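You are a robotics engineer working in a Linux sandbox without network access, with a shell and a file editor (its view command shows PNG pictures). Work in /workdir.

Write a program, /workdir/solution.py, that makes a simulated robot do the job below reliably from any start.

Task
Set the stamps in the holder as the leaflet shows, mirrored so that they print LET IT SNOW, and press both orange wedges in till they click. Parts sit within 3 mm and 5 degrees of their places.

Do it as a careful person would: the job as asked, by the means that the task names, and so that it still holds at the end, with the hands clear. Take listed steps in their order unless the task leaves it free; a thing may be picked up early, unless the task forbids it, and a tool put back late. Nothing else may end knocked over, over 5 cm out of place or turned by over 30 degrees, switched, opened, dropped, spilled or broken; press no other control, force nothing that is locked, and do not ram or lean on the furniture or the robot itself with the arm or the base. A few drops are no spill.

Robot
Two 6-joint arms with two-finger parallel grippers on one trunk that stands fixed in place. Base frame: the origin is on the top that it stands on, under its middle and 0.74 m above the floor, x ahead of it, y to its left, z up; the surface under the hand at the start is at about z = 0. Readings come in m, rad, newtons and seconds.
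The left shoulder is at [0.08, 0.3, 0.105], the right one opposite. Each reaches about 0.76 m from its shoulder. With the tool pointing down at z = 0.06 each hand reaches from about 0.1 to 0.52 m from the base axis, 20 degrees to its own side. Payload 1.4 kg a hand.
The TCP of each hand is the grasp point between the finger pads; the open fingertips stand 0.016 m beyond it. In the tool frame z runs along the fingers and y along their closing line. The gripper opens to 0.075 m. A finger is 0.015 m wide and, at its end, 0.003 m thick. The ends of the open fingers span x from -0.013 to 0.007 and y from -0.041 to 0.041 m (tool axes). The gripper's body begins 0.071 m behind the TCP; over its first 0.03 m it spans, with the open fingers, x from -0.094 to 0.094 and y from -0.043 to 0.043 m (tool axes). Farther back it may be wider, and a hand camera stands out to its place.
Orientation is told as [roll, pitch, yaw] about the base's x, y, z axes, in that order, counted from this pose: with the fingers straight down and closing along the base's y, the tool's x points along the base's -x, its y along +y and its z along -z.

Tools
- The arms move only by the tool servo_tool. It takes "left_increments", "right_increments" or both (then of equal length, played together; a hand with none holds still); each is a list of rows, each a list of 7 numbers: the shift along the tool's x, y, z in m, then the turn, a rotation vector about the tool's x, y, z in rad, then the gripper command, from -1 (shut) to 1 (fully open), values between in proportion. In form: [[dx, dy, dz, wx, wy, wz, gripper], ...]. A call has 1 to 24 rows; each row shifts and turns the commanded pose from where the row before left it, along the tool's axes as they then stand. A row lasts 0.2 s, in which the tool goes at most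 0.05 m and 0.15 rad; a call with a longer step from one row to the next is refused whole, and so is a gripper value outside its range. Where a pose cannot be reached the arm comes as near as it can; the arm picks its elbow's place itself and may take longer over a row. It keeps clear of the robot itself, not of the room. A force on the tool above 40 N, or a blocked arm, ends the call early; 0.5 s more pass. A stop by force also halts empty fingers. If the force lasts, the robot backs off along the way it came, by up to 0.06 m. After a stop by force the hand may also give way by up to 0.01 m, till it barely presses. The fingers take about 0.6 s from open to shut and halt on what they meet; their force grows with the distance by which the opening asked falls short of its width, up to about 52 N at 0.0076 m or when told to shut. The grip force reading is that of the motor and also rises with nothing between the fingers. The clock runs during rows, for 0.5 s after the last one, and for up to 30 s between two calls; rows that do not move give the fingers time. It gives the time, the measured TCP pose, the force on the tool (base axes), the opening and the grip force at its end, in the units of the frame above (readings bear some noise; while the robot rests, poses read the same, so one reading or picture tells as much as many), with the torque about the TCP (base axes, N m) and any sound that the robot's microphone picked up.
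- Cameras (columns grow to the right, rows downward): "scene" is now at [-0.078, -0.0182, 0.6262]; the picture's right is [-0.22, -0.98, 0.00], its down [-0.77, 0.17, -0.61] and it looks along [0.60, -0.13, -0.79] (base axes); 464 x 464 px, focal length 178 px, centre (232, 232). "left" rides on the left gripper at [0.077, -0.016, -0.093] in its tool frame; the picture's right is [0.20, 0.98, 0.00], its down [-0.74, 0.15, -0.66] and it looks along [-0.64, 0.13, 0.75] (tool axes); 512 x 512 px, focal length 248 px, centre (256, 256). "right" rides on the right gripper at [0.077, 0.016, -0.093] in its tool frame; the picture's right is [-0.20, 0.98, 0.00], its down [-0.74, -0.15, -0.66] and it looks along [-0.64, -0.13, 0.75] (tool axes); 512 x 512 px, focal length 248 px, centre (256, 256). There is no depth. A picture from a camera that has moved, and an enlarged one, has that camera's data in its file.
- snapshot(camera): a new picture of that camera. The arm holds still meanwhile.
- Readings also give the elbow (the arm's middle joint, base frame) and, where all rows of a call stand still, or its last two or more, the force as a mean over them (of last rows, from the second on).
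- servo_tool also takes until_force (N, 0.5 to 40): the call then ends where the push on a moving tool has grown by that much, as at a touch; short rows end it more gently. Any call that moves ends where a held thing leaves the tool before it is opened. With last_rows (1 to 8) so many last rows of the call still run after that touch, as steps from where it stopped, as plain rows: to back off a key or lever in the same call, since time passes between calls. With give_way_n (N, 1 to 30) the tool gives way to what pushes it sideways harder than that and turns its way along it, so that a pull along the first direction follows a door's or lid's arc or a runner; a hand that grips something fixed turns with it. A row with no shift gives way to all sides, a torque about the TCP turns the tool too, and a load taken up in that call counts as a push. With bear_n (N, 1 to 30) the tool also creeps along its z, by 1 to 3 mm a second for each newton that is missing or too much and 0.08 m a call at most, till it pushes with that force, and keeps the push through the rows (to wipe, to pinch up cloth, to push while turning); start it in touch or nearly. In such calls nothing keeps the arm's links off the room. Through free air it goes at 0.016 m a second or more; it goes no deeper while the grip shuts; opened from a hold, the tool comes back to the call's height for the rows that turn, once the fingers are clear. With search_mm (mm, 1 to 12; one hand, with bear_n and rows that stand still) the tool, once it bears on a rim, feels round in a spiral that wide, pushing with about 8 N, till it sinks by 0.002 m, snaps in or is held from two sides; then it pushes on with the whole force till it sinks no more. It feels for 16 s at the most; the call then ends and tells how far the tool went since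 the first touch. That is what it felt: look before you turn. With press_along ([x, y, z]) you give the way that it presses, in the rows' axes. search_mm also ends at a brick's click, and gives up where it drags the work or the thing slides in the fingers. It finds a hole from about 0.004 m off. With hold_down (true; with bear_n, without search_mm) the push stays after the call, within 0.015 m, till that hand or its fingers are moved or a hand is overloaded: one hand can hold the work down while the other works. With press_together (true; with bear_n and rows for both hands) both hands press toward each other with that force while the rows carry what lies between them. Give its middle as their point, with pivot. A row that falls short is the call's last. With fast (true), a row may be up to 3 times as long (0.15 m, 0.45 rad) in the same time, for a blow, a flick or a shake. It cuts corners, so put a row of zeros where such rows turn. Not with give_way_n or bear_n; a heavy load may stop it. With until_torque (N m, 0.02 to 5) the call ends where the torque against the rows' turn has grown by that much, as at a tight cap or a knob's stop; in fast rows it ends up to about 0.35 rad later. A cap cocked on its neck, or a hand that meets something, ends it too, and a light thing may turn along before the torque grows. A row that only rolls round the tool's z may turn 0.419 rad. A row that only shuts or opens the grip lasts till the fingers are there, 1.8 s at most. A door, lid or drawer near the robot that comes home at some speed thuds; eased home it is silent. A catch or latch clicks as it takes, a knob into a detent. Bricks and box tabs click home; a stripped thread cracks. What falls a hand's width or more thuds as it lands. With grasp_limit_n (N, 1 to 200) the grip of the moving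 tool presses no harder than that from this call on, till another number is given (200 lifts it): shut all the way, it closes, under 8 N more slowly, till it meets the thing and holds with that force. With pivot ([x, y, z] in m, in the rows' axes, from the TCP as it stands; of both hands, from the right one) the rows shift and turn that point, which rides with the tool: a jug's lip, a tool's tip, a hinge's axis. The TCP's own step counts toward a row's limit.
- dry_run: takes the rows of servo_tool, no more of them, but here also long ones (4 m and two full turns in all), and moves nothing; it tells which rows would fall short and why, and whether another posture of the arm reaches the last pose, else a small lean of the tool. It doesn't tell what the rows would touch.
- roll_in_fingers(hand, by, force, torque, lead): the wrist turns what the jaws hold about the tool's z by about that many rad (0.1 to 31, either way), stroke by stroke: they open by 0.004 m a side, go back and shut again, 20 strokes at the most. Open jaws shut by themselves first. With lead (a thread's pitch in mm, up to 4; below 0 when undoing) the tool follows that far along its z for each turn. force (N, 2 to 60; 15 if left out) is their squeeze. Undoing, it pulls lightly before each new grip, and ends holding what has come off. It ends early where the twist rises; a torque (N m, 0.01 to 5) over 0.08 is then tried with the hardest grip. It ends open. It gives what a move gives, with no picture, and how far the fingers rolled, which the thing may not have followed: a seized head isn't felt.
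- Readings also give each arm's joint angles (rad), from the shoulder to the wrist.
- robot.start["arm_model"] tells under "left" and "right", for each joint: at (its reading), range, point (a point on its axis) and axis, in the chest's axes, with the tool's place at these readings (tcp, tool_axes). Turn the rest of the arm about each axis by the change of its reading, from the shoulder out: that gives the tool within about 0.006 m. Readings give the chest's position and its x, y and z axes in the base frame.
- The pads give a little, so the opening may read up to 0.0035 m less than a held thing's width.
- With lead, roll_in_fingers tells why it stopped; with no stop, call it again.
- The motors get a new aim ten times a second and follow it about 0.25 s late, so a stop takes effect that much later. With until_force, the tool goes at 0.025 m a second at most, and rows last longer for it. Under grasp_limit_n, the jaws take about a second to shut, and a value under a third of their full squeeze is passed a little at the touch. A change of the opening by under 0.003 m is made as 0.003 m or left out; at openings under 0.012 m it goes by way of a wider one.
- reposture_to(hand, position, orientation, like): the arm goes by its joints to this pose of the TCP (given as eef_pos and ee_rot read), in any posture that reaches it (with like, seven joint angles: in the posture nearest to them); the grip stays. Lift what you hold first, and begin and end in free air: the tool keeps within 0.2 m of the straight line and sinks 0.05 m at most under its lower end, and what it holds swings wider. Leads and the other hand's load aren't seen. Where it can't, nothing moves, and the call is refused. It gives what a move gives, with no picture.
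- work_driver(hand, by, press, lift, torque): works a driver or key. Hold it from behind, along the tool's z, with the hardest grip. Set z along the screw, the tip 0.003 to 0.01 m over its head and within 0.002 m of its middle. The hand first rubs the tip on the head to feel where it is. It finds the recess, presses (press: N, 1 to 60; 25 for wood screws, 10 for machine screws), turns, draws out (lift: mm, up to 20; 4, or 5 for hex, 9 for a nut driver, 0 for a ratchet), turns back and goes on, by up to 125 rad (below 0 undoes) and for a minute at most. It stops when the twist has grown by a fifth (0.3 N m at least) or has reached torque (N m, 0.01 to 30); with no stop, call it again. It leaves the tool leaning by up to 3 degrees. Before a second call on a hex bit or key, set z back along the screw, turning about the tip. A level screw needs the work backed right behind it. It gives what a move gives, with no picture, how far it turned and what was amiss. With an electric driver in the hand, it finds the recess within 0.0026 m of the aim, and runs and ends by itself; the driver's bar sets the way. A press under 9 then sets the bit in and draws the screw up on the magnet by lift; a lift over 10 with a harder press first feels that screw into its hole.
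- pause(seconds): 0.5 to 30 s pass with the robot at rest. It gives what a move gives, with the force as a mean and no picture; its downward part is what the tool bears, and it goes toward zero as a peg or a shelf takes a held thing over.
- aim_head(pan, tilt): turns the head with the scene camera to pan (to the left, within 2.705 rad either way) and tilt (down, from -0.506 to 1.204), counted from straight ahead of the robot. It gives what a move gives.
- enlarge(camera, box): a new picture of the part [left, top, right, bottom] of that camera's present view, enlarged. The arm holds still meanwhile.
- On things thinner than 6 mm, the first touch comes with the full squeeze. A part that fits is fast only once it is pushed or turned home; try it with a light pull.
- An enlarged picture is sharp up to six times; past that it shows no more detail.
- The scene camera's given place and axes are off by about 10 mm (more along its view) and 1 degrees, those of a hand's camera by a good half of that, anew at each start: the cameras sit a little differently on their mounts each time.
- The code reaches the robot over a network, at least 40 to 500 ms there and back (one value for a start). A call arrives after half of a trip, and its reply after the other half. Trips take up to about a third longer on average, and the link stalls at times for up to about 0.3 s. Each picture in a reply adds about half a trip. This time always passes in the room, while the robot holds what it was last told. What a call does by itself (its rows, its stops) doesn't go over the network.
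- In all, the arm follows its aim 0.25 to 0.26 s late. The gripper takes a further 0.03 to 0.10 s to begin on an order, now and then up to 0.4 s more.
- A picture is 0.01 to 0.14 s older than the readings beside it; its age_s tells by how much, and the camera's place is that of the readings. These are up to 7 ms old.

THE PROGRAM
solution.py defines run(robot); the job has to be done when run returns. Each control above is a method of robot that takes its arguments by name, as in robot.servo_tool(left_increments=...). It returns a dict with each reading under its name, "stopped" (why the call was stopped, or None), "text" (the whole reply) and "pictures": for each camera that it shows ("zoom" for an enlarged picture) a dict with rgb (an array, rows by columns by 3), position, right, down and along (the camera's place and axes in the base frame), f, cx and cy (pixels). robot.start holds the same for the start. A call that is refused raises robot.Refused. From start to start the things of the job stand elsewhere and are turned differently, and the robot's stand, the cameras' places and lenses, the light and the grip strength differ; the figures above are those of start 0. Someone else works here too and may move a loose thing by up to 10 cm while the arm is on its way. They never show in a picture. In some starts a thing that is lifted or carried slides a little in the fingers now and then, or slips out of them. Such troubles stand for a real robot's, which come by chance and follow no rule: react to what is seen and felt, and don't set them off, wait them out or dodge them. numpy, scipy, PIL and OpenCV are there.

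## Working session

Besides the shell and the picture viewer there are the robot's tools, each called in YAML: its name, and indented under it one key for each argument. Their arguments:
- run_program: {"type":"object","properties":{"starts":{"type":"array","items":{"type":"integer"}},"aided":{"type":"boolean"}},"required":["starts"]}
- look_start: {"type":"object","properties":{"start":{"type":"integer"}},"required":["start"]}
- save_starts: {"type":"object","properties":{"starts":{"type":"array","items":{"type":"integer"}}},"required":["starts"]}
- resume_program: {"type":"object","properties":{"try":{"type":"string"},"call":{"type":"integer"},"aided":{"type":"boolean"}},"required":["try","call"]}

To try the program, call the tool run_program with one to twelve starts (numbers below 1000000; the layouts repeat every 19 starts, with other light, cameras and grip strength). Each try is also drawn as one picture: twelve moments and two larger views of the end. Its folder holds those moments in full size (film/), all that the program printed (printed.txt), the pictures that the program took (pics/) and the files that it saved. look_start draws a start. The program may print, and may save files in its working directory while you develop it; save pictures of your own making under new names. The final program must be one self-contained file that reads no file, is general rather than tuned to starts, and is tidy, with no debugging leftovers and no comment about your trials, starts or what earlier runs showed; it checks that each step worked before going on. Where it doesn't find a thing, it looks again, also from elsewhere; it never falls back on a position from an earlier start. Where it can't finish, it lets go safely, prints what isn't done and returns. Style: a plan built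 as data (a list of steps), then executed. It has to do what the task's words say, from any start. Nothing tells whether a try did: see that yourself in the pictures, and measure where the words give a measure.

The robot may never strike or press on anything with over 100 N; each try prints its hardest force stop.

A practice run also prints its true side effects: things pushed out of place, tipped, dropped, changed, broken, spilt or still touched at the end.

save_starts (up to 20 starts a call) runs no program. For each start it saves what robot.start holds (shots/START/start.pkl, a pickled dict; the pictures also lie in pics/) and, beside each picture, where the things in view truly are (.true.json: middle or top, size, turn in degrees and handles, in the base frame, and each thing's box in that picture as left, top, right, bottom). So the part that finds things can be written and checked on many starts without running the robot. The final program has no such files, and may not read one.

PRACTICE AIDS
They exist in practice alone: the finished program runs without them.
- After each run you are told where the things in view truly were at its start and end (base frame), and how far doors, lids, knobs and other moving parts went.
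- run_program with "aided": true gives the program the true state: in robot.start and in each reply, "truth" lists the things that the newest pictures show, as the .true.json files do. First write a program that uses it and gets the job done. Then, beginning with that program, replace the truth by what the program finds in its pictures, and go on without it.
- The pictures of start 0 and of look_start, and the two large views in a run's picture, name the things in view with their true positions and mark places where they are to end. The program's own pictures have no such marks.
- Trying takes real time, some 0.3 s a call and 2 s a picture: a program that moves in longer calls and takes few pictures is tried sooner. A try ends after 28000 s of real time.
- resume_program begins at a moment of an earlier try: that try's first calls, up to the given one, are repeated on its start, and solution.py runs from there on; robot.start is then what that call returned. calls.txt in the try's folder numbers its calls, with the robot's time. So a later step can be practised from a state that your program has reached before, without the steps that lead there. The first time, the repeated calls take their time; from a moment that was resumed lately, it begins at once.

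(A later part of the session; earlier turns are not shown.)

```bash
cd /workdir && grep -n "heard" runs/030_start*/notes.txt | cut -c1-220
```

```text
runs/030_start326/notes.txt:571:[289]   play right 3 t 524.300 [326.21   1.14  58.47] F [3.4, 2.0, 10.8] w 0.005  ['heard: snap']
runs/030_start326/notes.txt:1054:[544]   play right 3 t 993.100 [281.64   2.08  58.44] F [2.9, 0.8, 16.3] w 0.005  ['heard: snap']
runs/030_start327/notes.txt:569:[299]   play right 3 t 602.100 [ 332.46 -247.04   56.27] F [3.6, -0.2, 12.9] w 0.006  ['heard: snap']
runs/030_start327/notes.txt:1027:[547]   play right 4 t 1097.300 [ 286.73 -247.31   56.75] F [2.8, 0.2, 13.8] w 0.005  ['heard: snap']
runs/030_start331/notes.txt:504:[249]   play right 3 t 431.200 [284.5  -96.34  58.17] F [3.5, 1.4, 16.6] w 0.005  ['heard: snap']
runs/030_start331/notes.txt:507:[250]   play right 3 t 432.500 [285.88 -95.59  59.9 ] F [-1.3, -1.1, -0.3] w 0.005  ['heard: pop']
runs/030_start331/notes.txt:509:[251]   play right 1 t 433.400 [285.88 -95.59  59.9 ] F [-1.7, -1.3, -0.8] w 0.005  ['heard: snap']
runs/030_start331/notes.txt:919:[472]   play right 3 t 812.000 [239.16 -95.29  58.35] F [3.6, 0.5, 17.6] w 0.005  ['heard: snap']
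runs/030_start333/notes.txt:659:[339]   play left 3 t 610.100 [337.08   5.48  53.97] F [2.3, -1.3, 12.1] w 0.005  ['heard: snap']
runs/030_start333/notes.txt:1058:[551]   play right 3 t 927.800 [293.25   6.48  55.76] F [2.8, 0.8, 16.5] w 0.005  ['heard: snap']
runs/030_start334/notes.txt:641:[334]   play left 5 t 702.500 [269.77 109.08  57.18] F [0.5, 1.1, 10.0] w 0.005  ['heard: snap']
runs/030_start334/notes.txt:1139:[598]   play right 3 t 1209.700 [230.17 106.2   56.25] F [-3.0, 0.8, 13.7] w 0.007  ['heard: snap']
runs/030_start337/notes.txt:506:[251]   play right 4 t 436.500 [275.53 -98.37  56.07] F [0.9, -0.5, 10.0] w 0.005  ['heard: snap']
runs/030_start337/notes.txt:868:[443]   play right 3 t 723.200 [230.48 -97.27  55.97] F [2.4, 0.2, 20.0] w 0.005  ['heard: snap']
runs/030_start341/notes.txt:591:[298]   play right 3 t 497.900 [329.63   2.95  55.14] F [2.8, 2.5, 12.2] w 0.005  ['heard: snap']
runs/030_start341/notes.txt:1171:[612]   play right 3 t 1041.500 [283.89   3.53  55.39] F [2.8, 3.4, 12.8] w 0.005  ['heard: snap']
runs/030_start353/notes.txt:646:[341]   play left 3 t 684.000 [267.7  108.48  56.05] F [2.9, -0.3, 14.0] w 0.005  ['heard: snap']
runs/030_start353/notes.txt:1146:[606]   play right 3 t 1157.600 [228.6  104.63  55.79] F [-3.1, 1.3, 17.4] w 0.007  ['heard: snap']
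runs/030_start372/notes.txt:635:[329]   play left 3 t 686.300 [269.95 109.09  56.58] F [2.4, -0.5, 17.0] w 0.005  ['heard: snap']
runs/030_start372/notes.txt:1107:[581]   play right 3 t 1180.800 [230.81 105.35  55.43] F [-2.6, -0.2, 17.9] w 0.005  ['heard: snap']
runs/030_start391/notes.txt:764:[386]   play left 5 t 811.400 [268.49 109.65  56.76] F [1.8, -1.1, 12.3] w 0.005  ['heard: snap']
runs/030_start391/notes.txt:1245:[642]   play right 3 t 1283.500 [229.81 103.72  57.43] F [-1.5, 1.3, 14.1] w 0.005  ['heard: snap']
```

```bash
cd /workdir && wc -l src/*.py && cat mk.py && ls runs | tail -15
```

```text
  347 src/a_core.py
  468 src/b_vision.py
  305 src/c_plan.py
  403 src/d_work.py
  344 src/e_task.py
 1867 total
import sys,glob,re
src='\n\n\n'.join(open(f).read().rstrip() for f in sorted(glob.glob('/workdir/src/[a-e]_*.py')))+'\n'
if len(sys.argv)>1 and sys.argv[1]=='final':
    src=''.join(l for l in src.splitlines(True) if not l.strip().startswith(('dbg(','keep(')))
else:
    for extra in sys.argv[1:]: src+='\n\n'+open(extra).read()
    src+='\n\n'+open('/workdir/devhead.py').read()
open('/workdir/solution.py','w').write(src)
029_start321
029_start322
029_start403
029_start405
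029_start411
030_start326
030_start327
030_start331
030_start333
030_start334
030_start337
030_start341
030_start353
030_start372
030_start391
```

```bash
cd /workdir && sed -n 490,530p runs/030_start331/notes.txt | cut -c1-240; echo ------; sed -n 905,935p runs/030_start331/notes.txt | cut -c1-240
```

```text
[241] ===== press the wedge of row 1 home
[241] PRESS right 0.006 [[0.    inf]
 [ inf 0.91]] 0
[242]   play right 16 t 423.200 [283.69 -95.22  84.52] F [0.3, 1.6, -0.2] w 0.005  
[243]   holder 0.974 [ 1.73 -0.81 -0.14  0.3  -0.07 -0.07]
[244]   play right 3 t 424.800 [284.51 -96.61  79.11] F [-0.2, 0.6, 1.0] w 0.005  
[244]   off [ 1.3  -0.57 -0.44  0.23  0.07 -0.27]
[245]   holder 0.987 [ 1.65 -0.26 -0.6   0.41 -0.13 -0.06]
[246]   play right 4 t 426.600 [285.45 -95.42  68.17] F [-0.8, -0.2, 1.3] w 0.005  
[246]   off [ 0.23  0.12 -0.81  0.33  0.25 -0.26]
[247]   play right 4 t 428.200 [284.45 -96.65  60.28] F [-0.6, -0.5, 1.0] w 0.005 stopped in row 4 (right hand): the force on the tool changed by as much as was asked; the commanded pose now lies on the row's line, as far along as the tool 
[248]   play right 5 t 429.900 [284.69 -96.54  59.43] F [-1.8, -1.8, 10.1] w 0.005  
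[248]   off [ 0.99 -0.98 -4.16  0.26  0.53  0.02]
[248]   depth 5.000 [-1.8, -1.8, 10.1] 0
[249]   play right 3 t 431.200 [284.5  -96.34  58.17] F [3.5, 1.4, 16.6] w 0.005  ['heard: snap']
[249]   off [ 1.17 -0.77 -5.4  -0.02  0.41 -0.04]
[249]   depth 7.500 [3.5, 1.4, 16.6] 1
[250]   play right 3 t 432.500 [285.88 -95.59  59.9 ] F [-1.3, -1.1, -0.3] w 0.005  ['heard: pop']
[250]   off [-0.2  -0.06  0.38 -0.13  0.3  -0.04]
[251]   play right 1 t 433.400 [285.88 -95.59  59.9 ] F [-1.7, -1.3, -0.8] w 0.005  ['heard: snap']
[252]   play right 4 t 434.900 [286.54 -94.96  89.15] F [0.1, -0.2, -1.9] w 0.005  
[252]   off [-0.85  0.77  1.14 -0.01  0.41 -0.16]
[252] ===== set * in row 2
[252] PICK * right -0.000 [ 230.72 -411.54   40.61] tilt -0.000 skew 0.000
[253]   play right 15 t 440.400 [ 230.73 -410.64   81.12] F [0.5, 0.1, 1.6] w 0.034  
[254]  part? stamp 1.208 [ 230.01 -414.54   23.04]
[254]   moved [ 0.19 -1.08 -0.08 -0.   -0.   -0.21]
[254]   is * [0.87 0.87 0.67] up [-0. -0.  1.] yaw -106.988
[255]   play right 3 t 442.200 [ 229.55 -412.09   67.46] F [0.9, 0.2, 1.4] w 0.034  
[255]   off [-0.21  1.15 -0.92 -0.14  0.19  0.17]
[256]   play right 8 t 444.500 [ 231.17 -412.56   41.35] F [-0.3, 0.3, 1.1] w 0.034  
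[256]   off [-0.23 -0.53 -0.81 -0.02  0.19  0.16]
[257]   play right 1 t 445.600 [ 230.78 -412.36   40.94] F [-0.3, -0.1, 2.5] w 0.023  
[258]   play right 5 t 447.200 [ 231.65 -412.74   80.61] F [-0.8, -0.1, -2.0] w 0.023  
[258]   off [ 0.11 -0.89  0.33  0.1  -0.    0.05]
[259]   held 1.286
[259]   grasp [ 1.98 -0.07 19.28] [ 2.25 -0.   17.91] [ 0.    0.27 -0.02]
[260]   play right 8 t 449.900 [ 241.5  -230.05   86.38] F [-1.5, -0.4, -1.3] w 0.023  
[261]   holder 0.982 [0.16 0.3  0.32 0.28 0.04 0.05]
[262]   held 1.217
[262]   grasp [ 1.44 -0.16 19.96] [ 1.98 -0.07 19.28] [ 0.02 -0.08 -0.01]
------
[464] ===== press the wedge of row 2 home
[464] PRESS right 0.006 [[0.    inf]
 [ inf 0.55]] 0
[465]   play right 16 t 803.900 [239.2  -94.32  85.64] F [-0.1, -0.5, -0.9] w 0.005  
[466]   holder 0.961 [ 1.4   0.66 -0.23  0.46  0.03 -0.04]
[467]   play right 3 t 805.500 [239.9  -94.88  78.37] F [1.6, 1.9, 1.2] w 0.005  
[467]   off [ 0.   -0.07  0.38  0.2   0.09 -0.3 ]
[468]   holder 0.963 [ 1.54  0.83 -0.05  0.6  -0.05 -0.12]
[469]   play right 4 t 807.400 [240.22 -95.39  68.36] F [-0.4, 0.4, 0.3] w 0.005  
[469]   off [-0.11 -0.7  -0.28  0.28  0.05 -0.32]
[470]   play right 4 t 809.000 [239.82 -95.51  60.24] F [1.2, 1.7, 3.3] w 0.005 stopped in row 4 (right hand): the force on the tool changed by as much as was asked; the commanded pose now lies on the row's line, as far along as the tool go
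[471]   play right 5 t 810.700 [239.35 -95.3   59.64] F [1.2, 1.8, 12.0] w 0.005  
[471]   off [ 0.75 -0.57 -4.41  0.05  0.39 -0.22]
[471]   depth 5.000 [1.2, 1.8, 12.0] 0
[472]   play right 3 t 812.000 [239.16 -95.29  58.35] F [3.6, 0.5, 17.6] w 0.005  ['heard: snap']
[472]   off [ 0.93 -0.54 -5.62 -0.06  0.39 -0.22]
[472]   depth 7.500 [3.6, 0.5, 17.6] 1
[473]   play right 3 t 813.300 [239.74 -94.52  60.37] F [-1.3, -1.5, -0.7] w 0.005  
[473]   off [ 0.36  0.17 -0.13 -0.12  0.33 -0.22]
[474]   play right 1 t 814.200 [239.73 -94.52  60.37] F [-1.4, -1.7, 0.0] w 0.005  
[475]   play right 4 t 815.700 [239.81 -94.42  89.26] F [0.9, 0.2, -0.7] w 0.005  
[475]   off [ 0.29  0.56  0.98 -0.11  0.34 -0.33]
[475] ===== check both rows
[476]   play right 6 t 817.700 [ 251.18 -165.03  138.06] F [1.3, 1.7, 0.9] w 0.034  
[477]   seated L [0.97 0.47 0.25 0.44] 0.966
[477]   seated E [0.96 0.49 0.74 0.58] 0.960
[477]   seated T [0.96 0.23 0.66 0.3 ] 0.956
[477]   seated * [0.91 0.74 0.91 0.74] 0.912
[477]   seated I [0.98 0.23 0.98 0.23] 0.976
[477]   seated T [0.97 0.25 0.67 0.25] 0.968
[477]   seated wedge 1.000 0.006
```

```bash
cd /workdir && cat src/a_core.py
```

```text
"""Set the stamps for LET IT SNOW in their holder and lock both rows with the wedges.

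The arms are first calibrated by looking at the holder.  Every part is then found and read,
turned or handed over by way of a free spot where one grip cannot do it, and set under the
hand camera.  Poses are 4 x 4 matrices in metres.  The holder's frame lies in the middle of
its top, with x toward the red arrow and y to the left; a part that is set has the same axes.
"""
import contextlib
import copy
import itertools
import re

import cv2
import numpy as np
from scipy.ndimage import gaussian_filter1d
from scipy.spatial import ConvexHull, cKDTree
from scipy.spatial.transform import Rotation

MM, DEG = 1e-3, np.pi / 180
X, Y, Z = range(3)

# The leaflet's rows, back one first, each from the right end; * is a snowflake.
WEDGE = "wedge"
ROWS = ([*"LET*IT", WEDGE], [*"*SNOW*", WEDGE])
KIT = ROWS[0] + ROWS[1]

BOARD_TOP, BESIDE_THE_BOARD = 8 * MM, 0.36
HOLDER_HALF, HOLDER_TOP = (48.4 * MM, 95.6 * MM), 27 * MM
SLOT_X, SLOT_HALF, SLOT_DEPTH = (22.8 * MM, -22.8 * MM), (12.4 * MM, 81.35 * MM), 10 * MM
STAMP_SIDE, RELIEF = 24 * MM, 2.5 * MM
LEAFLET_SLOPE, LEAFLET_TOP, SHIRT_TOP = 2.0, 0.27, 0.11
MAST = np.array([[0, 0, 0], [-0.16, 0, 0.6]])


class Trouble(Exception):
    """A step could not be done."""


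# ---------------------------------------------------------------------------- geometry

def turn(axis, angle):
    angle = np.asarray(angle, float)
    i, j = (axis + 1) % 3, (axis + 2) % 3
    pose = np.zeros(angle.shape + (4, 4)) + np.eye(4)
    pose[..., i, i] = pose[..., j, j] = np.cos(angle)
    pose[..., j, i], pose[..., i, j] = np.sin(angle), -np.sin(angle)
    return pose


def shift(x, y=None, z=None):
    by = np.asarray(x, float) if y is None else vectors(x, y, z)
    pose = np.zeros(by.shape[:-1] + (4, 4)) + np.eye(4)
    pose[..., :3, 3] = by
    return pose


def vectors(*parts):
    return np.stack(np.broadcast_arrays(*parts), -1).astype(float)


def twist(step):
    """The pose for a shift and a rotation vector."""
    step = np.asarray(step, float)
    pose = shift(step[..., :3])
    rotation = Rotation.from_rotvec(step[..., 3:].reshape(-1, 3)).as_matrix()
    pose[..., :3, :3] = rotation.reshape(step.shape[:-1] + (3, 3))
    return pose


def step_between(a, b):
    """The shift and rotation vector, in a's axes, that lead from pose a to pose b."""
    pose = np.linalg.inv(a) @ b
    rotation = Rotation.from_matrix(pose[..., :3, :3].reshape(-1, 3, 3)).as_rotvec()
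    return np.concatenate([pose[..., :3, 3], rotation.reshape(pose.shape[:-2] + (3,))], -1)


def apart(a, b):
    """Distance and angle between poses."""
    step = step_between(a, b)
    return norm(step[..., :3]), norm(step[..., 3:])


def carry(pose, points):
    return points @ np.swapaxes(pose[..., :3, :3], -1, -2) + pose[..., None, :3, 3]


def at(pose):
    return pose[..., :3, 3]


def moved_to(pose, point):
    return shift(point - at(pose)) @ pose


def swivelled(pose, angle):
    return moved_to(turn(Z, angle) @ pose, at(pose))


def norm(v):
    return np.linalg.norm(v, axis=-1)


def unit(v):
    return v / np.maximum(norm(v), 1e-12)[..., None]


def gap(points, a, b):
    """The least distance from some points to the line between a and b."""
    way, points = (b - a)[..., None, :], points - a[..., None, :]
    share = np.clip((points * way).sum(-1) / (way * way).sum(-1), 0, 1)
    return norm(points - share[..., None] * way).min(-1)


def grid(*axes):
    return vectors(*np.meshgrid(*axes, indexing="ij")).reshape(-1, len(axes))


def rectangle(half_x, half_y, z=0.0):
    return vectors(np.array([1, 1, -1, -1]) * half_x, np.array([-1, 1, 1, -1]) * half_y, z)


def cloud(point, radius):
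    """Six points that stand round a point."""
    return point + radius * np.vstack([np.eye(3), -np.eye(3)])


def polyline(corners, spacing):
    """Evenly spaced points along a line through the corners."""
    corners = np.asarray(corners, float)
    run = np.r_[0, np.cumsum(norm(np.diff(corners, axis=0)))]
    where = np.linspace(0, run[-1], int(run[-1] / spacing) + 2)
    return vectors(*(np.interp(where, run, column) for column in corners.T))


def disc(radius):
    return cv2.getStructuringElement(cv2.MORPH_ELLIPSE, (2 * int(radius) + 1,) * 2)


def top_of(options):
    return max(options, key=lambda option: option[0])


def outlines(mask):
    return cv2.findContours(mask, cv2.RETR_EXTERNAL, cv2.CHAIN_APPROX_SIMPLE)[0]


DOWN = turn(Y, np.pi)
FACES = np.array([np.eye(4), turn(X, np.pi / 2), turn(X, -np.pi / 2),
                  turn(Y, np.pi / 2), turn(Y, -np.pi / 2), turn(X, np.pi)]).round()
CUBE_TURNS = (FACES[:, None] @ turn(Z, np.arange(4) * np.pi / 2)).round().reshape(24, 4, 4)
HALF_TURNS = CUBE_TURNS[[0, 2]]


def nearest(poses, other):
    """Of some poses, the one that is turned most like another."""
    return poses[np.argmax((poses[:, :3, :3] * other[:3, :3]).sum((1, 2)))]


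def level(pose):
    """The pose with the axis that is most nearly upright set upright."""
    up = pose[:3, np.argmax(abs(pose[Z, :3]))]
    axis = np.cross(up * np.sign(up[Z]), [0, 0, 1])
    lean = unit(axis) * np.arcsin(min(norm(axis), 1))
    return moved_to(twist(np.r_[0, 0, 0, lean]) @ pose, at(pose))


# ---------------------------------------------------------------------------- the arms

def reported_camera(picture):
    pose = shift(picture["position"])
    axes = np.array([picture[axis] for axis in ("right", "down", "along")]).T
    pose[:3, :3] = Rotation.from_matrix(axes).as_matrix()
    return pose


def reported_tool(readings, side):
    roll, pitch, yaw = readings[side + "_ee_rot"]
    return shift(readings[side + "_eef_pos"]) @ turn(Z, yaw) @ turn(Y, pitch) @ turn(X, roll) @ DOWN


class Arm:
    """Kinematics of one arm, with the errors that set its true pose apart from its readings."""

    SHOULDER, LINKS, BEND = (0.02, 0.105), np.array([0.264, 0.2522, 0.074]), 0.2402
    TIP = shift(0.0436, 0, 0.1664)
    # Errors: six joint offsets, four joints' sag per N m of load, the camera's seat on its mount.
    USUAL = np.r_[[0] * 6, np.array([0, 0, 0.58, 0.58]) * DEG, [0] * 6]
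    SPREAD = np.r_[[1.6 * DEG] * 6, np.array([0.08, 0.12, 0.12, 0.12]) * DEG, [6 * MM] * 3, [0.5 * DEG] * 3]

    def __init__(self, side, start):
        model = start["arm_model"][side]
        self.side = side
        self.base = np.array(model["point"][0][:2])
        self.outward = np.sign(self.base[Y])
        self.limits = np.sort(np.delete(model["range"], 2, 0).T * [-self.outward, 1, 1, 1, 1, 1], 0)
        self.mount = np.linalg.inv(reported_tool(start, side)) @ reported_camera(start["pictures"][side])
        self.errors = self.USUAL.copy()
        self.ready = np.array([0, 0, 1.35, 1.4, np.pi / 2, 0])
        self.home = np.r_[125 * DEG * self.outward, self.ready[1:]]
        tips, bulk = self.shape(OPENING)
        self.hull = np.vstack([tips[::7], bulk[::3]])
        # A wall may stand to the side: away from the board, the arm goes no farther than it must to swing home.
        folded = carry(self.forward(self.ready), self.hull)[:, X].max() - self.base[X]
        self.fence = abs(self.base[Y]) + folded + 25 * MM

    def chain(self, joints):
        """The radii and heights of shoulder, elbow, forearm's end and wrist, and the wrist's and tool's poses."""
        swing, lift, bend, pitch, roll, spin = np.moveaxis(joints, -1, 0)
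        lean = vectors(0, lift, lift + bend - self.BEND, lift + bend + pitch)
        radii = self.SHOULDER[0] + np.cumsum(np.r_[0, self.LINKS] * np.sin(lean), -1)
        heights = self.SHOULDER[1] + np.cumsum(np.r_[0, self.LINKS] * np.cos(lean), -1)
        wrist = (shift(*self.base, 0) @ turn(Z, swing) @ shift(radii[..., 3], 0, heights[..., 3])
                 @ turn(Y, lean[..., 3] - np.pi))
        return radii, heights, wrist, wrist @ turn(X, np.pi / 2 - roll) @ DOWN @ turn(Z, spin) @ self.TIP

    def forward(self, joints):
        return self.chain(joints)[3]

    def inverse(self, tool):
        """Joint angles for tool poses; not a number where the arm is too short."""
        flange = tool @ np.linalg.inv(DOWN @ self.TIP)
        x, y = np.moveaxis(at(flange)[..., :2] - self.base, -1, 0)
        swing = np.arctan2(y, x)
        hand = turn(Z, -swing) @ flange
        lean = np.pi + np.arctan2(hand[..., 0, 2], hand[..., 2, 2])
        upper, fore, last = self.LINKS
        out = np.hypot(x, y) - self.SHOULDER[0] - last * np.sin(lean)
        up = at(flange)[..., Z] - self.SHOULDER[1] - last * np.cos(lean)
        with np.errstate(invalid="ignore"):
            bend = np.arccos((out ** 2 + up ** 2 - upper ** 2 - fore ** 2) / (2 * upper * fore))
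        lift = np.arctan2(out, up) - np.arctan2(fore * np.sin(bend), upper + fore * np.cos(bend))
        bend = bend + self.BEND
        return vectors(swing, lift, bend, lean - lift - bend, np.arccos(np.clip(-hand[..., 1, 2], -1, 1)),
                       -np.arctan2(hand[..., 1, 0], hand[..., 1, 1]))

    def misreading(self, joints, errors):
        """How far the joints truly stand from their readings."""
        radii, _, wrist, tool = self.chain(joints)
        hand = at(tool) - 0.11 * tool[..., :3, Z]
        along = vectors(np.cos(joints[..., 0]), np.sin(joints[..., 0]))
        weights = [(12, radii[..., :2].mean(-1)), (10, radii[..., 1:3].mean(-1)), (4, radii[..., 3]),
                   (9, ((hand[..., :2] - self.base) * along).sum(-1))]
        loads = [sum(weight * (radius - radii[..., i]) for weight, radius in weights[i:]) for i in range(3)]
        loads.append((np.cross(hand - at(wrist), [0, 0, 9]) * wrist[..., :3, X]).sum(-1))
        sag = errors[..., 6:10] * vectors(*loads)
        return errors[..., :6] + vectors(0, *np.moveaxis(sag, -1, 0), 0)

    def tool(self, joints, errors=None):
        return self.forward(joints + self.misreading(joints, self.errors if errors is None else errors))

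    def eye(self, errors=None):
        """The camera's pose in the tool's frame."""
        return self.mount @ twist((self.errors if errors is None else errors)[..., 10:])

    def joints_for(self, tool):
        """The readings at which the tool truly has this pose."""
        true = self.inverse(tool)
        return true - self.misreading(true - self.errors[:6], self.errors)

    def slack(self, joints):
        """How far the joints stay inside their ranges; negative where they do not."""
        room = np.minimum(joints - self.limits[0], self.limits[1] - joints).min(-1)
        return np.nan_to_num(np.minimum(room, joints[..., 2] - self.BEND - 0.3), nan=-1.0)

    def room(self, joints):
        """How far the arm keeps from itself, the head's mast, the other arm at home and the fence."""
        radii, heights, _, tool = self.chain(joints)
        links = carry(shift(*self.base, 0) @ turn(Z, joints[..., 0]), vectors(radii, 0, heights))
        shoulder, elbow, forearm_end, _ = np.moveaxis(links, -2, 0)
        forearm, hand = np.linspace(elbow, forearm_end, 8, axis=-2), carry(tool, self.hull)
        foot, other = vectors(*self.base, [0, self.SHOULDER[1]]), vectors(*self.base * [1, -1], [0, 0.4])
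        plate = vectors(self.base[X], self.base[Y] + np.array([-68, 68]) * MM, 30 * MM)
        return np.minimum.reduce([gap(hand, *foot) - 58 * MM, gap(hand, *plate) - 48 * MM,
                                  gap(hand, shoulder, elbow) - 46 * MM, gap(hand, *other) - 48 * MM,
                                  gap(hand, *MAST) - 44 * MM, gap(forearm, *MAST) - 70 * MM,
                                  self.fence - (self.outward * hand[..., Y]).max(-1)])

    def shape(self, opening):
        """Points on the hand in the tool's frame: those of the fingertips, and all the others."""
        tips, bulk = [], []
        for z, back, thick in FINGER:
            xs = np.linspace(back, 7.5, int((7.5 - back) / (5 if z > -10 else 12)) + 2)
            ys = np.outer([-1, 1], opening / MM / 2 + np.array([0, thick])).ravel()
            (tips if z > -10 else bulk).append(grid(xs, ys, [z]) * MM)
        bulk.append(grid(np.linspace(-97, 10, 8), np.linspace(-50, 50, 7), [-58]) * MM)
        bulk.append(grid([-97, -45, 10], [-50, 0, 50], [-80, -105]) * MM)
        bulk.append(grid([-85, -44, 0], [-40, 0, 40], [-140, -190]) * MM)
        bulk.append(carry(self.mount, grid([-20, 0, 20], [-20, 0, 20], [-28, 2]) * MM))
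        return np.vstack(tips), np.vstack(bulk)


OPENING = 34 * MM
# A finger's sections in mm: z, the x of its back edge, its thickness.
FINGER = ((16, -11, 3), (12, -13, 4), (8, -15, 5), (4, -17, 6.5), (-4, -23, 9), (-12, -29, 12),
          (-20, -36, 16), (-29, -46, 25), (-38, -56, 28), (-45, -70, 28), (-52, -96, 28))


class Calibration:
    """A Kalman filter over both arms' errors and the holder's place on the board."""

    def __init__(self, arms, holder):
        self.arms = arms
        place = [holder[X, 3], holder[Y, 3], np.arctan2(holder[Y, X], holder[X, X])]
        self.state = np.r_[Arm.USUAL, Arm.USUAL, place]
        self.cover = np.diag(np.r_[Arm.SPREAD, Arm.SPREAD, 15 * MM, 15 * MM, 1.2 * DEG] ** 2)

    def holder(self, state):
        x, y, yaw = np.moveaxis(state[..., -3:], -1, 0)
        return shift(x, y, HOLDER_TOP) @ turn(Z, yaw)

    def errors(self, arm, state):
        first = self.arms.index(arm) * len(Arm.USUAL)
        return state[..., first:first + len(Arm.USUAL)]

    def update(self, arm, joints, holder_in_camera):
        """Take in one sighting of the holder; refuse an unlikely one."""
        state = self.state
        for _ in range(3):
            trials = state + np.vstack([0 * state, 1e-6 * np.eye(len(state))])
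            errors = self.errors(arm, trials)
            seen = arm.tool(joints, errors) @ arm.eye(errors) @ holder_in_camera
            misfits = step_between(self.holder(trials), seen) / np.repeat([0.9 * MM, 0.25 * DEG], 3)
            slope = (misfits[1:] - misfits[0]).T / 1e-6
            surprise = misfits[0] + slope @ (self.state - state)
            trust = np.linalg.inv(slope @ self.cover @ slope.T + np.eye(len(surprise)))
            gain = self.cover @ slope.T @ trust
            state = self.state - gain @ surprise
        dbg("update", surprise @ trust @ surprise, surprise)
        if surprise @ trust @ surprise > 50:
            return False
        self.state, self.cover = state, self.cover - gain @ slope @ self.cover
        return True

    def after(self, arm, sightings):
        """The calibration that follows from the newest sighting and all that agree with it, and their number.

        If the newest one is unlikely, the holder is taken to have been moved.
        """
        result = copy.copy(self)
        agreeing = result.update(arm, *sightings[-1])
        if not agreeing:
            result.cover = result.cover + np.diag(np.r_[0 * self.state[:-3], 0.1, 0.1, 0.5] ** 2)
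            agreeing = result.update(arm, *sightings[-1])
        if not agreeing:
            return self, 0
        return result, 1 + sum(result.update(arm, *sighting) for sighting in sightings[-2::-1])
```

```bash
cd /workdir && cat src/d_work.py
```

```text
# ---------------------------------------------------------------------------- moving and looking

class Mishap(Exception):
    """A move did not go as planned; the step may be tried again."""


class Stop(Mishap):
    """The robot ended a move early."""


class Body:
    """The robot's arms and cameras, in true poses."""

    FULLY_OPEN = 75 * MM

    def __init__(self, robot):
        self.robot, start = robot, robot.start
        self.arms = [Arm(side, start) for side in ("right", "left")]
        self.table = Table(self.arms)
        self.joints = {arm: arm.inverse(reported_tool(start, arm.side)) for arm in self.arms}
        self.aim = dict(self.joints)
        self.opening = {arm: self.FULLY_OPEN for arm in self.arms}
        self.lenses, self.gains = dict(start["pictures"]), {}
        self.scene_error = np.eye(4)
        self.readings, self.clicks = start, 0
        self.held, self.grasp, self.active = None, None, None
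        self.in_doubt, self.chance = False, np.random.default_rng(0)

    def tool(self, arm):
        return arm.tool(self.joints[arm])

    def width(self, arm):
        return self.readings[arm.side + "_gripper_width"]

    def lose(self, part):
        """Forget a part, but not to look where it was."""
        self.table.parts.remove(part)
        self.table.leads.append(np.r_[at(part.pose)[:2], np.mean(self.table.supports(at(part.pose))) + STAMP_SIDE / 2])

    def play(self, arm, rows, **options):
        grip = 2 * self.opening[arm] / self.FULLY_OPEN - 1
        for first in range(0, len(rows), 24):
            increments = [[*map(float, row), grip] for row in rows[first:first + 24]]
            try:
                reply = self.robot.servo_tool(**{arm.side + "_increments": increments}, **options)
            except self.robot.Refused as refusal:
                self.aim[arm] = self.joints[arm]
                raise Mishap(f"a move was refused: {refusal}") from None
            self.readings = reply
            self.joints[arm] = arm.inverse(reported_tool(reply, arm.side))
            self.clicks += bool(re.search("heard:.*(snap|click)", reply["text"]))
            dbg("  play", arm.side, len(increments), "t", reply["t"], at(self.tool(arm)) * 1e3, "F", reply[arm.side + "_wrist_force"], "w", self.width(arm), reply["stopped"] or "", [l for l in reply["text"].split("\n") if l[:5] not in ("left_", "right", "chest", "head ", "left ") and l[:2] != "t:" or "reach" in l] or "")
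            dropped = self.held and self.width(arm) < 8 * MM
            if dropped or reply["stopped"] or "out of reach" in reply["text"]:
                self.aim[arm] = self.joints[arm]
                if dropped:
                    self.held.put(self.tool(arm) @ np.linalg.inv(self.grasp))
                    self.lose(self.held)
                    self.held = None
                    raise Mishap("the part slipped out")
                raise Stop(reply["stopped"]) if reply["stopped"] else Mishap("a pose was out of reach")

    def follow(self, arm, waypoints, pace=0.04, **options):
        """Drive through joint waypoints in as few rows as the pace allows; a repeated one is a halt."""
        rows, here = [], self.aim[arm]
        for leg in np.split(waypoints, np.flatnonzero((np.diff(waypoints, axis=0) == 0).all(1)) + 1):
            leg = np.vstack([here, leg])
            distance, angle = apart(arm.forward(leg[:-1]), arm.forward(leg[1:]))
            effort = np.maximum.reduce([distance / pace, angle / 0.13, abs(np.diff(leg, axis=0)).max(1) / 0.2])
            run = np.r_[0, np.cumsum(effort + 1e-9)]
            where = np.linspace(0, run[-1], int(run[-1]) + 2)
            poses = arm.forward(vectors(*(np.interp(where, run, joint) for joint in leg.T)))
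            rows += [*step_between(poses[:-1], poses[1:]), np.zeros(6)]
            here = leg[-1]
        self.aim[arm] = here
        self.play(arm, rows, **options)

    def settle(self, arm, share=0.25):
        """In free air, let part of what the arm trails its command count toward the next move."""
        self.aim[arm] = self.aim[arm] + share * (self.joints[arm] - self.aim[arm])

    def straight(self, arm, start, end):
        """Joint waypoints along a straight line, ending with a halt."""
        joints = arm.joints_for(start @ twist(np.r_[np.linspace(0, 1, 7)[1:], 1][:, None] * step_between(start, end)))
        if (arm.slack(joints) < -0.03).any():
            raise Mishap("a pose is out of reach")
        return joints

    def move(self, arm, *tools, pace=0.012, **options):
        """Go straight from pose to pose."""
        poses = [arm.tool(self.aim[arm]), *tools]
        self.follow(arm, np.vstack([self.straight(arm, a, b) for a, b in zip(poses, tools)])[:-1], pace, **options)
        dbg("  off", step_between(tools[-1], self.tool(arm)) / np.repeat([MM, DEG], 3))

    def feel(self, arm, tool, force, pace=2 * MM):
        """Go slowly toward a pose; true if something was met on the way."""
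        try:
            self.move(arm, tool, pace=pace, until_force=force)
        except Stop:
            return True
        return False

    def travel(self, arm, joints, margin=12 * MM):
        """Go over everything on the table to these joint readings, once the other arm is at home."""
        if self.active not in (None, arm):
            self.go_home(self.active)
        self.active = arm
        points = np.vstack(arm.shape(max(self.opening[arm], OPENING)))
        if self.held:
            points = np.vstack([points, carry(np.linalg.inv(self.grasp), self.held.solid.envelope)])
        skyline = self.table.terrain(self.held).widened(margin + 2 * MM, SKYLINE)
        self.follow(arm, find_path(skyline, arm, points, self.aim[arm], joints, margin))
        self.settle(arm)
        if apart(arm.forward(self.joints[arm]), arm.forward(joints))[0] > 20 * MM:
            raise Mishap("the arm fell short")

    def go_home(self, arm):
        self.active = None
        self.travel(arm, arm.home, 30 * MM)
        self.active = None

    def set_fingers(self, arm, opening):
        self.opening[arm] = opening
        self.play(arm, np.zeros((1, 6)))

    def release(self, arm):
        self.set_fingers(arm, min(self.width(arm) + 11 * MM, self.FULLY_OPEN))

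    def look(self, arm=None, around=None):
        """A picture from a hand's camera or else the scene's, enlarged round some points if they are given."""
        camera = arm.side if arm else "scene"
        if around is None:
            picture = self.lenses[camera] = self.robot.snapshot(camera=camera)["pictures"][camera]
        else:
            lens = self.lenses[camera]
            size = len(lens["rgb"])
            place = self.tool(arm) @ arm.eye() if arm else reported_camera(lens) @ self.scene_error
            local = carry(np.linalg.inv(place), around)
            pixels = size / 2 + lens["f"] * local[:, :2] / np.maximum(local[:, 2:], 0.02)
            side = int(np.clip(np.ptp(pixels, axis=0).max(), size / 6, size - 2))
            left, top = (int(v) for v in np.clip((pixels.min(0) + pixels.max(0) - side) / 2, 0, size - side))
            picture = self.robot.enlarge(camera=camera, box=[left, top, left + side, top + side])["pictures"]["zoom"]
        if self.gains.get(camera) is None:
            self.gains[camera] = white_balance([picture])
        gains = self.gains[camera]
        return View(picture, self.tool(arm) @ arm.eye() if arm else reported_camera(picture) @ self.scene_error,
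                    np.ones(3, np.float32) if gains is None else gains)


class Finder(Body):
    """Finds the holder and the parts, and calibrates the arms."""

    def clear_the_view(self):
        for arm in self.arms:
            self.go_home(arm)

    def holder_from_above(self):
        """The holder's pose and the close picture that shows it; the head looks round for it if need be."""
        for pan in (None, 0.0, -0.5, 0.5):
            if pan is not None:
                self.robot.aim_head(pan=pan, tilt=0.95)
            rough = self.look().find_holder(0.6)
            if rough is not None:
                view = self.look(around=carry(rough, 1.4 * rectangle(*HOLDER_HALF)))
                holder = view.find_holder(0.6)
                if holder is not None:
                    arrows = carry(holder @ HALF_TURNS, grid([38.5, 40.5], [-2, 0, 2], [0]) * MM)
                    return holder @ HALF_TURNS[view.sample(view.red_ink, arrows).sum(1).argmax()], view
        raise Trouble("the holder is not in sight")

    def find_holder(self):
        holder, view = self.holder_from_above()
        self.adopt(Calibration(self.arms, moved_to(holder, view.point_at(view.pixels(at(holder)), HOLDER_TOP))))
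        self.align_scene(holder, view)

    def align_scene(self, holder, view):
        """Correct the scene camera's pose so that it sees the holder where it is, and map the table."""
        true_place = self.table.holder @ np.linalg.inv(holder) @ view.place
        self.scene_error = self.scene_error @ np.linalg.inv(view.place) @ true_place
        dbg("scene error", step_between(np.eye(4), self.scene_error) / np.repeat([MM, DEG], 3))
        self.table.lay_out(self.look())

    def calibrate(self, side):
        """Look at the holder from postures that differ as much as can be."""
        arm = next(arm for arm in self.arms if arm.side == side)
        holder, rolls = self.table.holder, np.array([-20, 0, 20]) * DEG
        joints, cameras = lookouts(self.table, arm, at(holder), [0.22, 0.29, 0.36], 40 * MM, rolls)
        corners = carry(np.linalg.inv(cameras), carry(holder, rectangle(*HOLDER_HALF)))
        slopes = corners[..., :2] / corners[..., 2:]
        framed = (abs(slopes) < 0.88).all((1, 2)) & (slopes[..., Y] < 0.12).all(1)
        steep = unit(at(cameras) - at(holder))[:, Z] > 0.55
        joints = joints[framed & steep]
        if not len(joints):
            raise Trouble(f"the {side} camera cannot get the holder in view")
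        novelty = 9 - norm(joints - np.median(joints, 0))
        prior, sightings, most = self.calibration, [], 0
        for _ in range(14):
            chosen = joints[novelty.argmax()]
            novelty = np.minimum(novelty, norm((joints - chosen) * [1, 1, 1, 1, 1, 0.5]))
            try:
                self.travel(arm, chosen, 35 * MM)
            except Mishap:
                self.recover()
                continue
            view = self.look(arm, carry(self.table.holder, rectangle(*np.add(HOLDER_HALF, 45 * MM))))
            sighting = self.sight_holder(arm, view)
            if sighting:
                sightings.append(sighting)
                calibration, agreeing = prior.after(arm, sightings)
                if agreeing > most:
                    most = agreeing
                    self.adopt(calibration)
            if most >= 6:
                break
        if most < 4:
            raise Trouble(f"the {side} arm could not be calibrated")
        dbg("errors", most, len(sightings), arm.errors / np.r_[[DEG] * 10, [MM] * 3, [DEG] * 3], at(self.table.holder) * 1e3)
        self.opening[arm] = OPENING
        self.go_home(arm)

    def sight_holder(self, arm, view):
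        """The arm's joint readings and the holder's pose in its camera's frame, if the view shows it whole."""
        holder = view.find_holder(0.9)
        if holder is None:
            return None
        return self.joints[arm], np.linalg.inv(view.place) @ nearest(holder @ HALF_TURNS, self.table.holder)

    def adopt(self, calibration):
        """Take the arms' errors and the place of the holder, with all that is set in it, from a calibration."""
        self.calibration, self.table.holder = calibration, calibration.holder(calibration.state)
        for arm in self.arms:
            arm.errors = calibration.errors(arm, calibration.state)
        for part in sum(self.table.rows, []):
            part.put(self.table.holder @ part.seat)

    def sense_holder(self, arm):
        """The holder's pose as the hand camera sees it from close by; it is sought anew if it has been moved."""
        holder, share = self.look(arm).fit_holder(self.table.holder)
        keep("sense", arm.side, arm.errors, self.joints[arm], holder)
        dbg("  holder", share, step_between(self.table.holder, holder) / np.repeat([MM, DEG], 3))
        if share < 0.3:
            self.recover()
            looks = []
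            for _ in range(4):
                view = self.visit(at(self.table.holder), [0.29, 0.36], looks, radius=None, arms=[arm])
                sighting = view and self.sight_holder(arm, view)
                if sighting:
                    self.adopt(self.calibration.after(arm, [sighting])[0])
                    break
            raise Mishap("the holder is not where it was")
        return holder

    def survey(self):
        """Find and read all the parts."""
        self.align_scene(*self.holder_from_above())
        self.search(self.table.complete)
        dbg("parts", [(part.name, (at(part.pose) * 1e3).round().tolist(), round(float(part.pose[Z, Z]), 2)) for part in self.table.parts])

    def search(self, done):
        """Look from above, then with the hands all over the table, till what is wanted has been found."""
        self.table.dead_ends = []
        self.glance()
        self.follow_leads()
        if done():
            return
        if self.active:
            self.go_home(self.active)
            self.glance()
            self.follow_leads()
        low, high = self.table.region()
        spots = grid(np.arange(0.1, high[X], 0.18), np.arange(low[Y] + 0.1, high[Y], 0.18), [0.02])
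        behind_arms = [norm(spots[:, :2] - arm.base - [0.08, 0.08 * arm.outward]) for arm in self.arms]
        hidden_first = np.argsort(np.min(behind_arms, 0) + 0.5 * (spots[:, Y] > 0))
        for spot in spots[hidden_first]:
            if done():
                return
            view = self.visit(spot, [0.28, 0.36], [], radius=None)
            if view:
                self.notice(view)
                self.follow_leads()

    def glance(self):
        """Note from above whatever looks like a part and is not known."""
        low, high = self.table.region()
        middle = (low[Y] + high[Y]) / 2
        for ys in ((low[Y] + 0.05, middle + 0.03), (middle - 0.03, high[Y] - 0.05)):
            self.notice(self.look(around=grid([0.05, high[X]], ys, [0.02])))

    def unexplained(self, view, parts):
        """The patches in a view that look like parts on the table, other than these."""
        low, high = self.table.region()
        pixels = grid(np.arange(view.size[1]), np.arange(view.size[0]))[:, ::-1] + 0.5
        points = view.point_at(pixels, 0.034)[:, :2]
        mask = view.parts & ((points > low) & (points < high)).all(1).reshape(view.parts.shape)
        mask &= 1 - view.cover(carry(self.table.holder @ shift(41 * MM, 0, 0), rectangle(7 * MM, 10 * MM)))
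        for part in parts:
            if view.within(view.pixels(at(part.pose)), -100):
                mask &= 1 - view.cover(carry(part.pose, part.solid.envelope * 1.25))
        return mask

    def notice(self, view):
        table = self.table
        mask = self.unexplained(view, table.parts)
        for point in view.blobs(cv2.morphologyEx(mask, cv2.MORPH_OPEN, disc(2))):
            known = [*table.leads, *table.dead_ends]
            if point[X] < table.board[:, X].max() + 8 * MM and all(norm(point - other) > 18 * MM for other in known):
                table.leads.append(point)
        dbg("leads", len(table.leads))

    def follow_leads(self):
        table = self.table
        while table.leads:
            lead = min(table.leads, key=lambda point: point[Y])
            looks, count = [], len(table.parts)
            for _ in range(3):
                view = self.visit(lead, [0.17, 0.22, 0.3], looks)
                if view is None:
                    break
                self.examine(view)
                empty = view.sample(view.parts, lead + 0.5 * STAMP_SOLID.corners).mean() < 0.1
                if empty or any(norm(at(part.pose) - lead) < 25 * MM for part in table.parts):
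                    break
            if len(table.parts) <= count:
                table.dead_ends.append(lead)
            table.leads = [other for other in table.leads if other is not lead]

    def visit(self, point, distances, looks, faces=None, radius=65 * MM, arms=None):
        """Take a picture of a point with a hand, from a new direction or one that shows certain faces."""
        options = []
        for arm in arms or self.arms:
            joints, cameras = lookouts(self.table, arm, point, distances, 18 * MM)
            away = unit(at(cameras) - point)
            costs = (3 * abs(away[:, Z] - 0.82) + 4 * norm(at(cameras) - point) + 0.5 * (arm is not self.active)
                     + 0.15 * abs(joints - self.joints[arm]).max(1, initial=0) + 0.25 * self.chance.random(len(joints)))
            for look in looks:
                costs += 4 * np.maximum(away @ look - 0.6, 0)
            if faces is not None:
                costs -= 3 * np.clip(away @ faces.T, 0, 0.7).sum(1)
            options += [(cost, arm, q, look) for cost, q, look in zip(costs, joints, away)]
        for _ in range(3):
            if not options:
                break
            _, arm, joints, look = min(options, key=lambda option: option[0])
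            if not self.held:
                self.opening[arm] = OPENING
            try:
                self.travel(arm, joints)
            except Mishap:
                dbg("MISHAP", __import__("sys").exc_info()[1])
                self.recover()
                options = [option for option in options if option[1] is not arm or norm(option[2] - joints) > 0.6]
                continue
            looks.append(look)
            return self.look(arm, cloud(point, radius) if radius else None)
        return None

    def examine(self, view):
        """Bring the list of loose parts up to date with a close picture; returns the parts that it shows."""
        table = self.table
        mask = self.unexplained(view, sum(table.rows, []))
        view.holder, view.veil = table.holder, view.veil | view.parts & ~mask
        rest, seen = mask.copy(), []
        for _ in range(6):
            _, thickness, _, pixel = cv2.minMaxLoc(cv2.distanceTransform(np.pad(rest, 1), cv2.DIST_L2, 3)[1:-1, 1:-1])
            point = view.point_at(np.array(pixel, float), 20 * MM)
            if thickness < 6 * MM * view.scale(point):
                break
            solid, score, pose = view.find_part(rest, point, table.supports(point), table.loose())
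            rest &= 1 - cv2.circle(0 * rest, pixel, int(thickness), 1, -1)
            dbg(" part?", "wedge" if solid is WEDGE_SOLID else "stamp", score, at(pose) * 1e3)
            if score < 0.75 or not view.shows_well(carry(pose, solid.corners)):
                continue
            rest &= 1 - view.cover(carry(pose, solid.envelope * 1.1))
            mask &= 1 - view.cover(carry(pose, solid.envelope * 1.1))
            near = [part for part in table.loose() if part.solid is solid and norm(at(part.pose) - at(pose)) < 16 * MM]
            part = near[0] if near else Part(solid, pose)
            dbg("  moved", step_between(part.body, nearest(pose @ CUBE_TURNS, part.body)) / np.repeat([MM, DEG], 3) if near else "new")
            part.saw(view, pose)
            dbg("  is", part.name, np.sort(part.match.ravel())[:-4:-1], "up", part.pose[Z, :3], "yaw", np.arctan2(part.pose[Y, X], part.pose[X, X]) / DEG - 90)
            table.parts += [] if near else [part]
            seen.append(part)
        for part in table.loose():
            points = carry(part.pose, 0.5 * part.solid.corners)
            if part not in seen and view.shows_well(points) and view.sample(mask | view.dark, points).mean() < 0.3:
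                dbg("  gone", part.name)
                table.parts.remove(part)
        table.leads = [lead for lead in table.leads if all(norm(at(part.pose) - lead) > 12 * MM for part in seen)]
        return seen

    def recover(self):
        """Rise clear of whatever the hand has met and take up an easy posture."""
        arm = self.active
        if arm is None:
            return
        with contextlib.suppress(Mishap):
            if not self.held and self.width(arm) > self.opening[arm] + 8 * MM:
                self.release(arm)
            if self.tool(arm)[Z, 3] < 0.08:
                self.move(arm, hovering(self.tool(arm), 30 * MM))
        with contextlib.suppress(Mishap):
            self.travel(arm, arm.ready)
```

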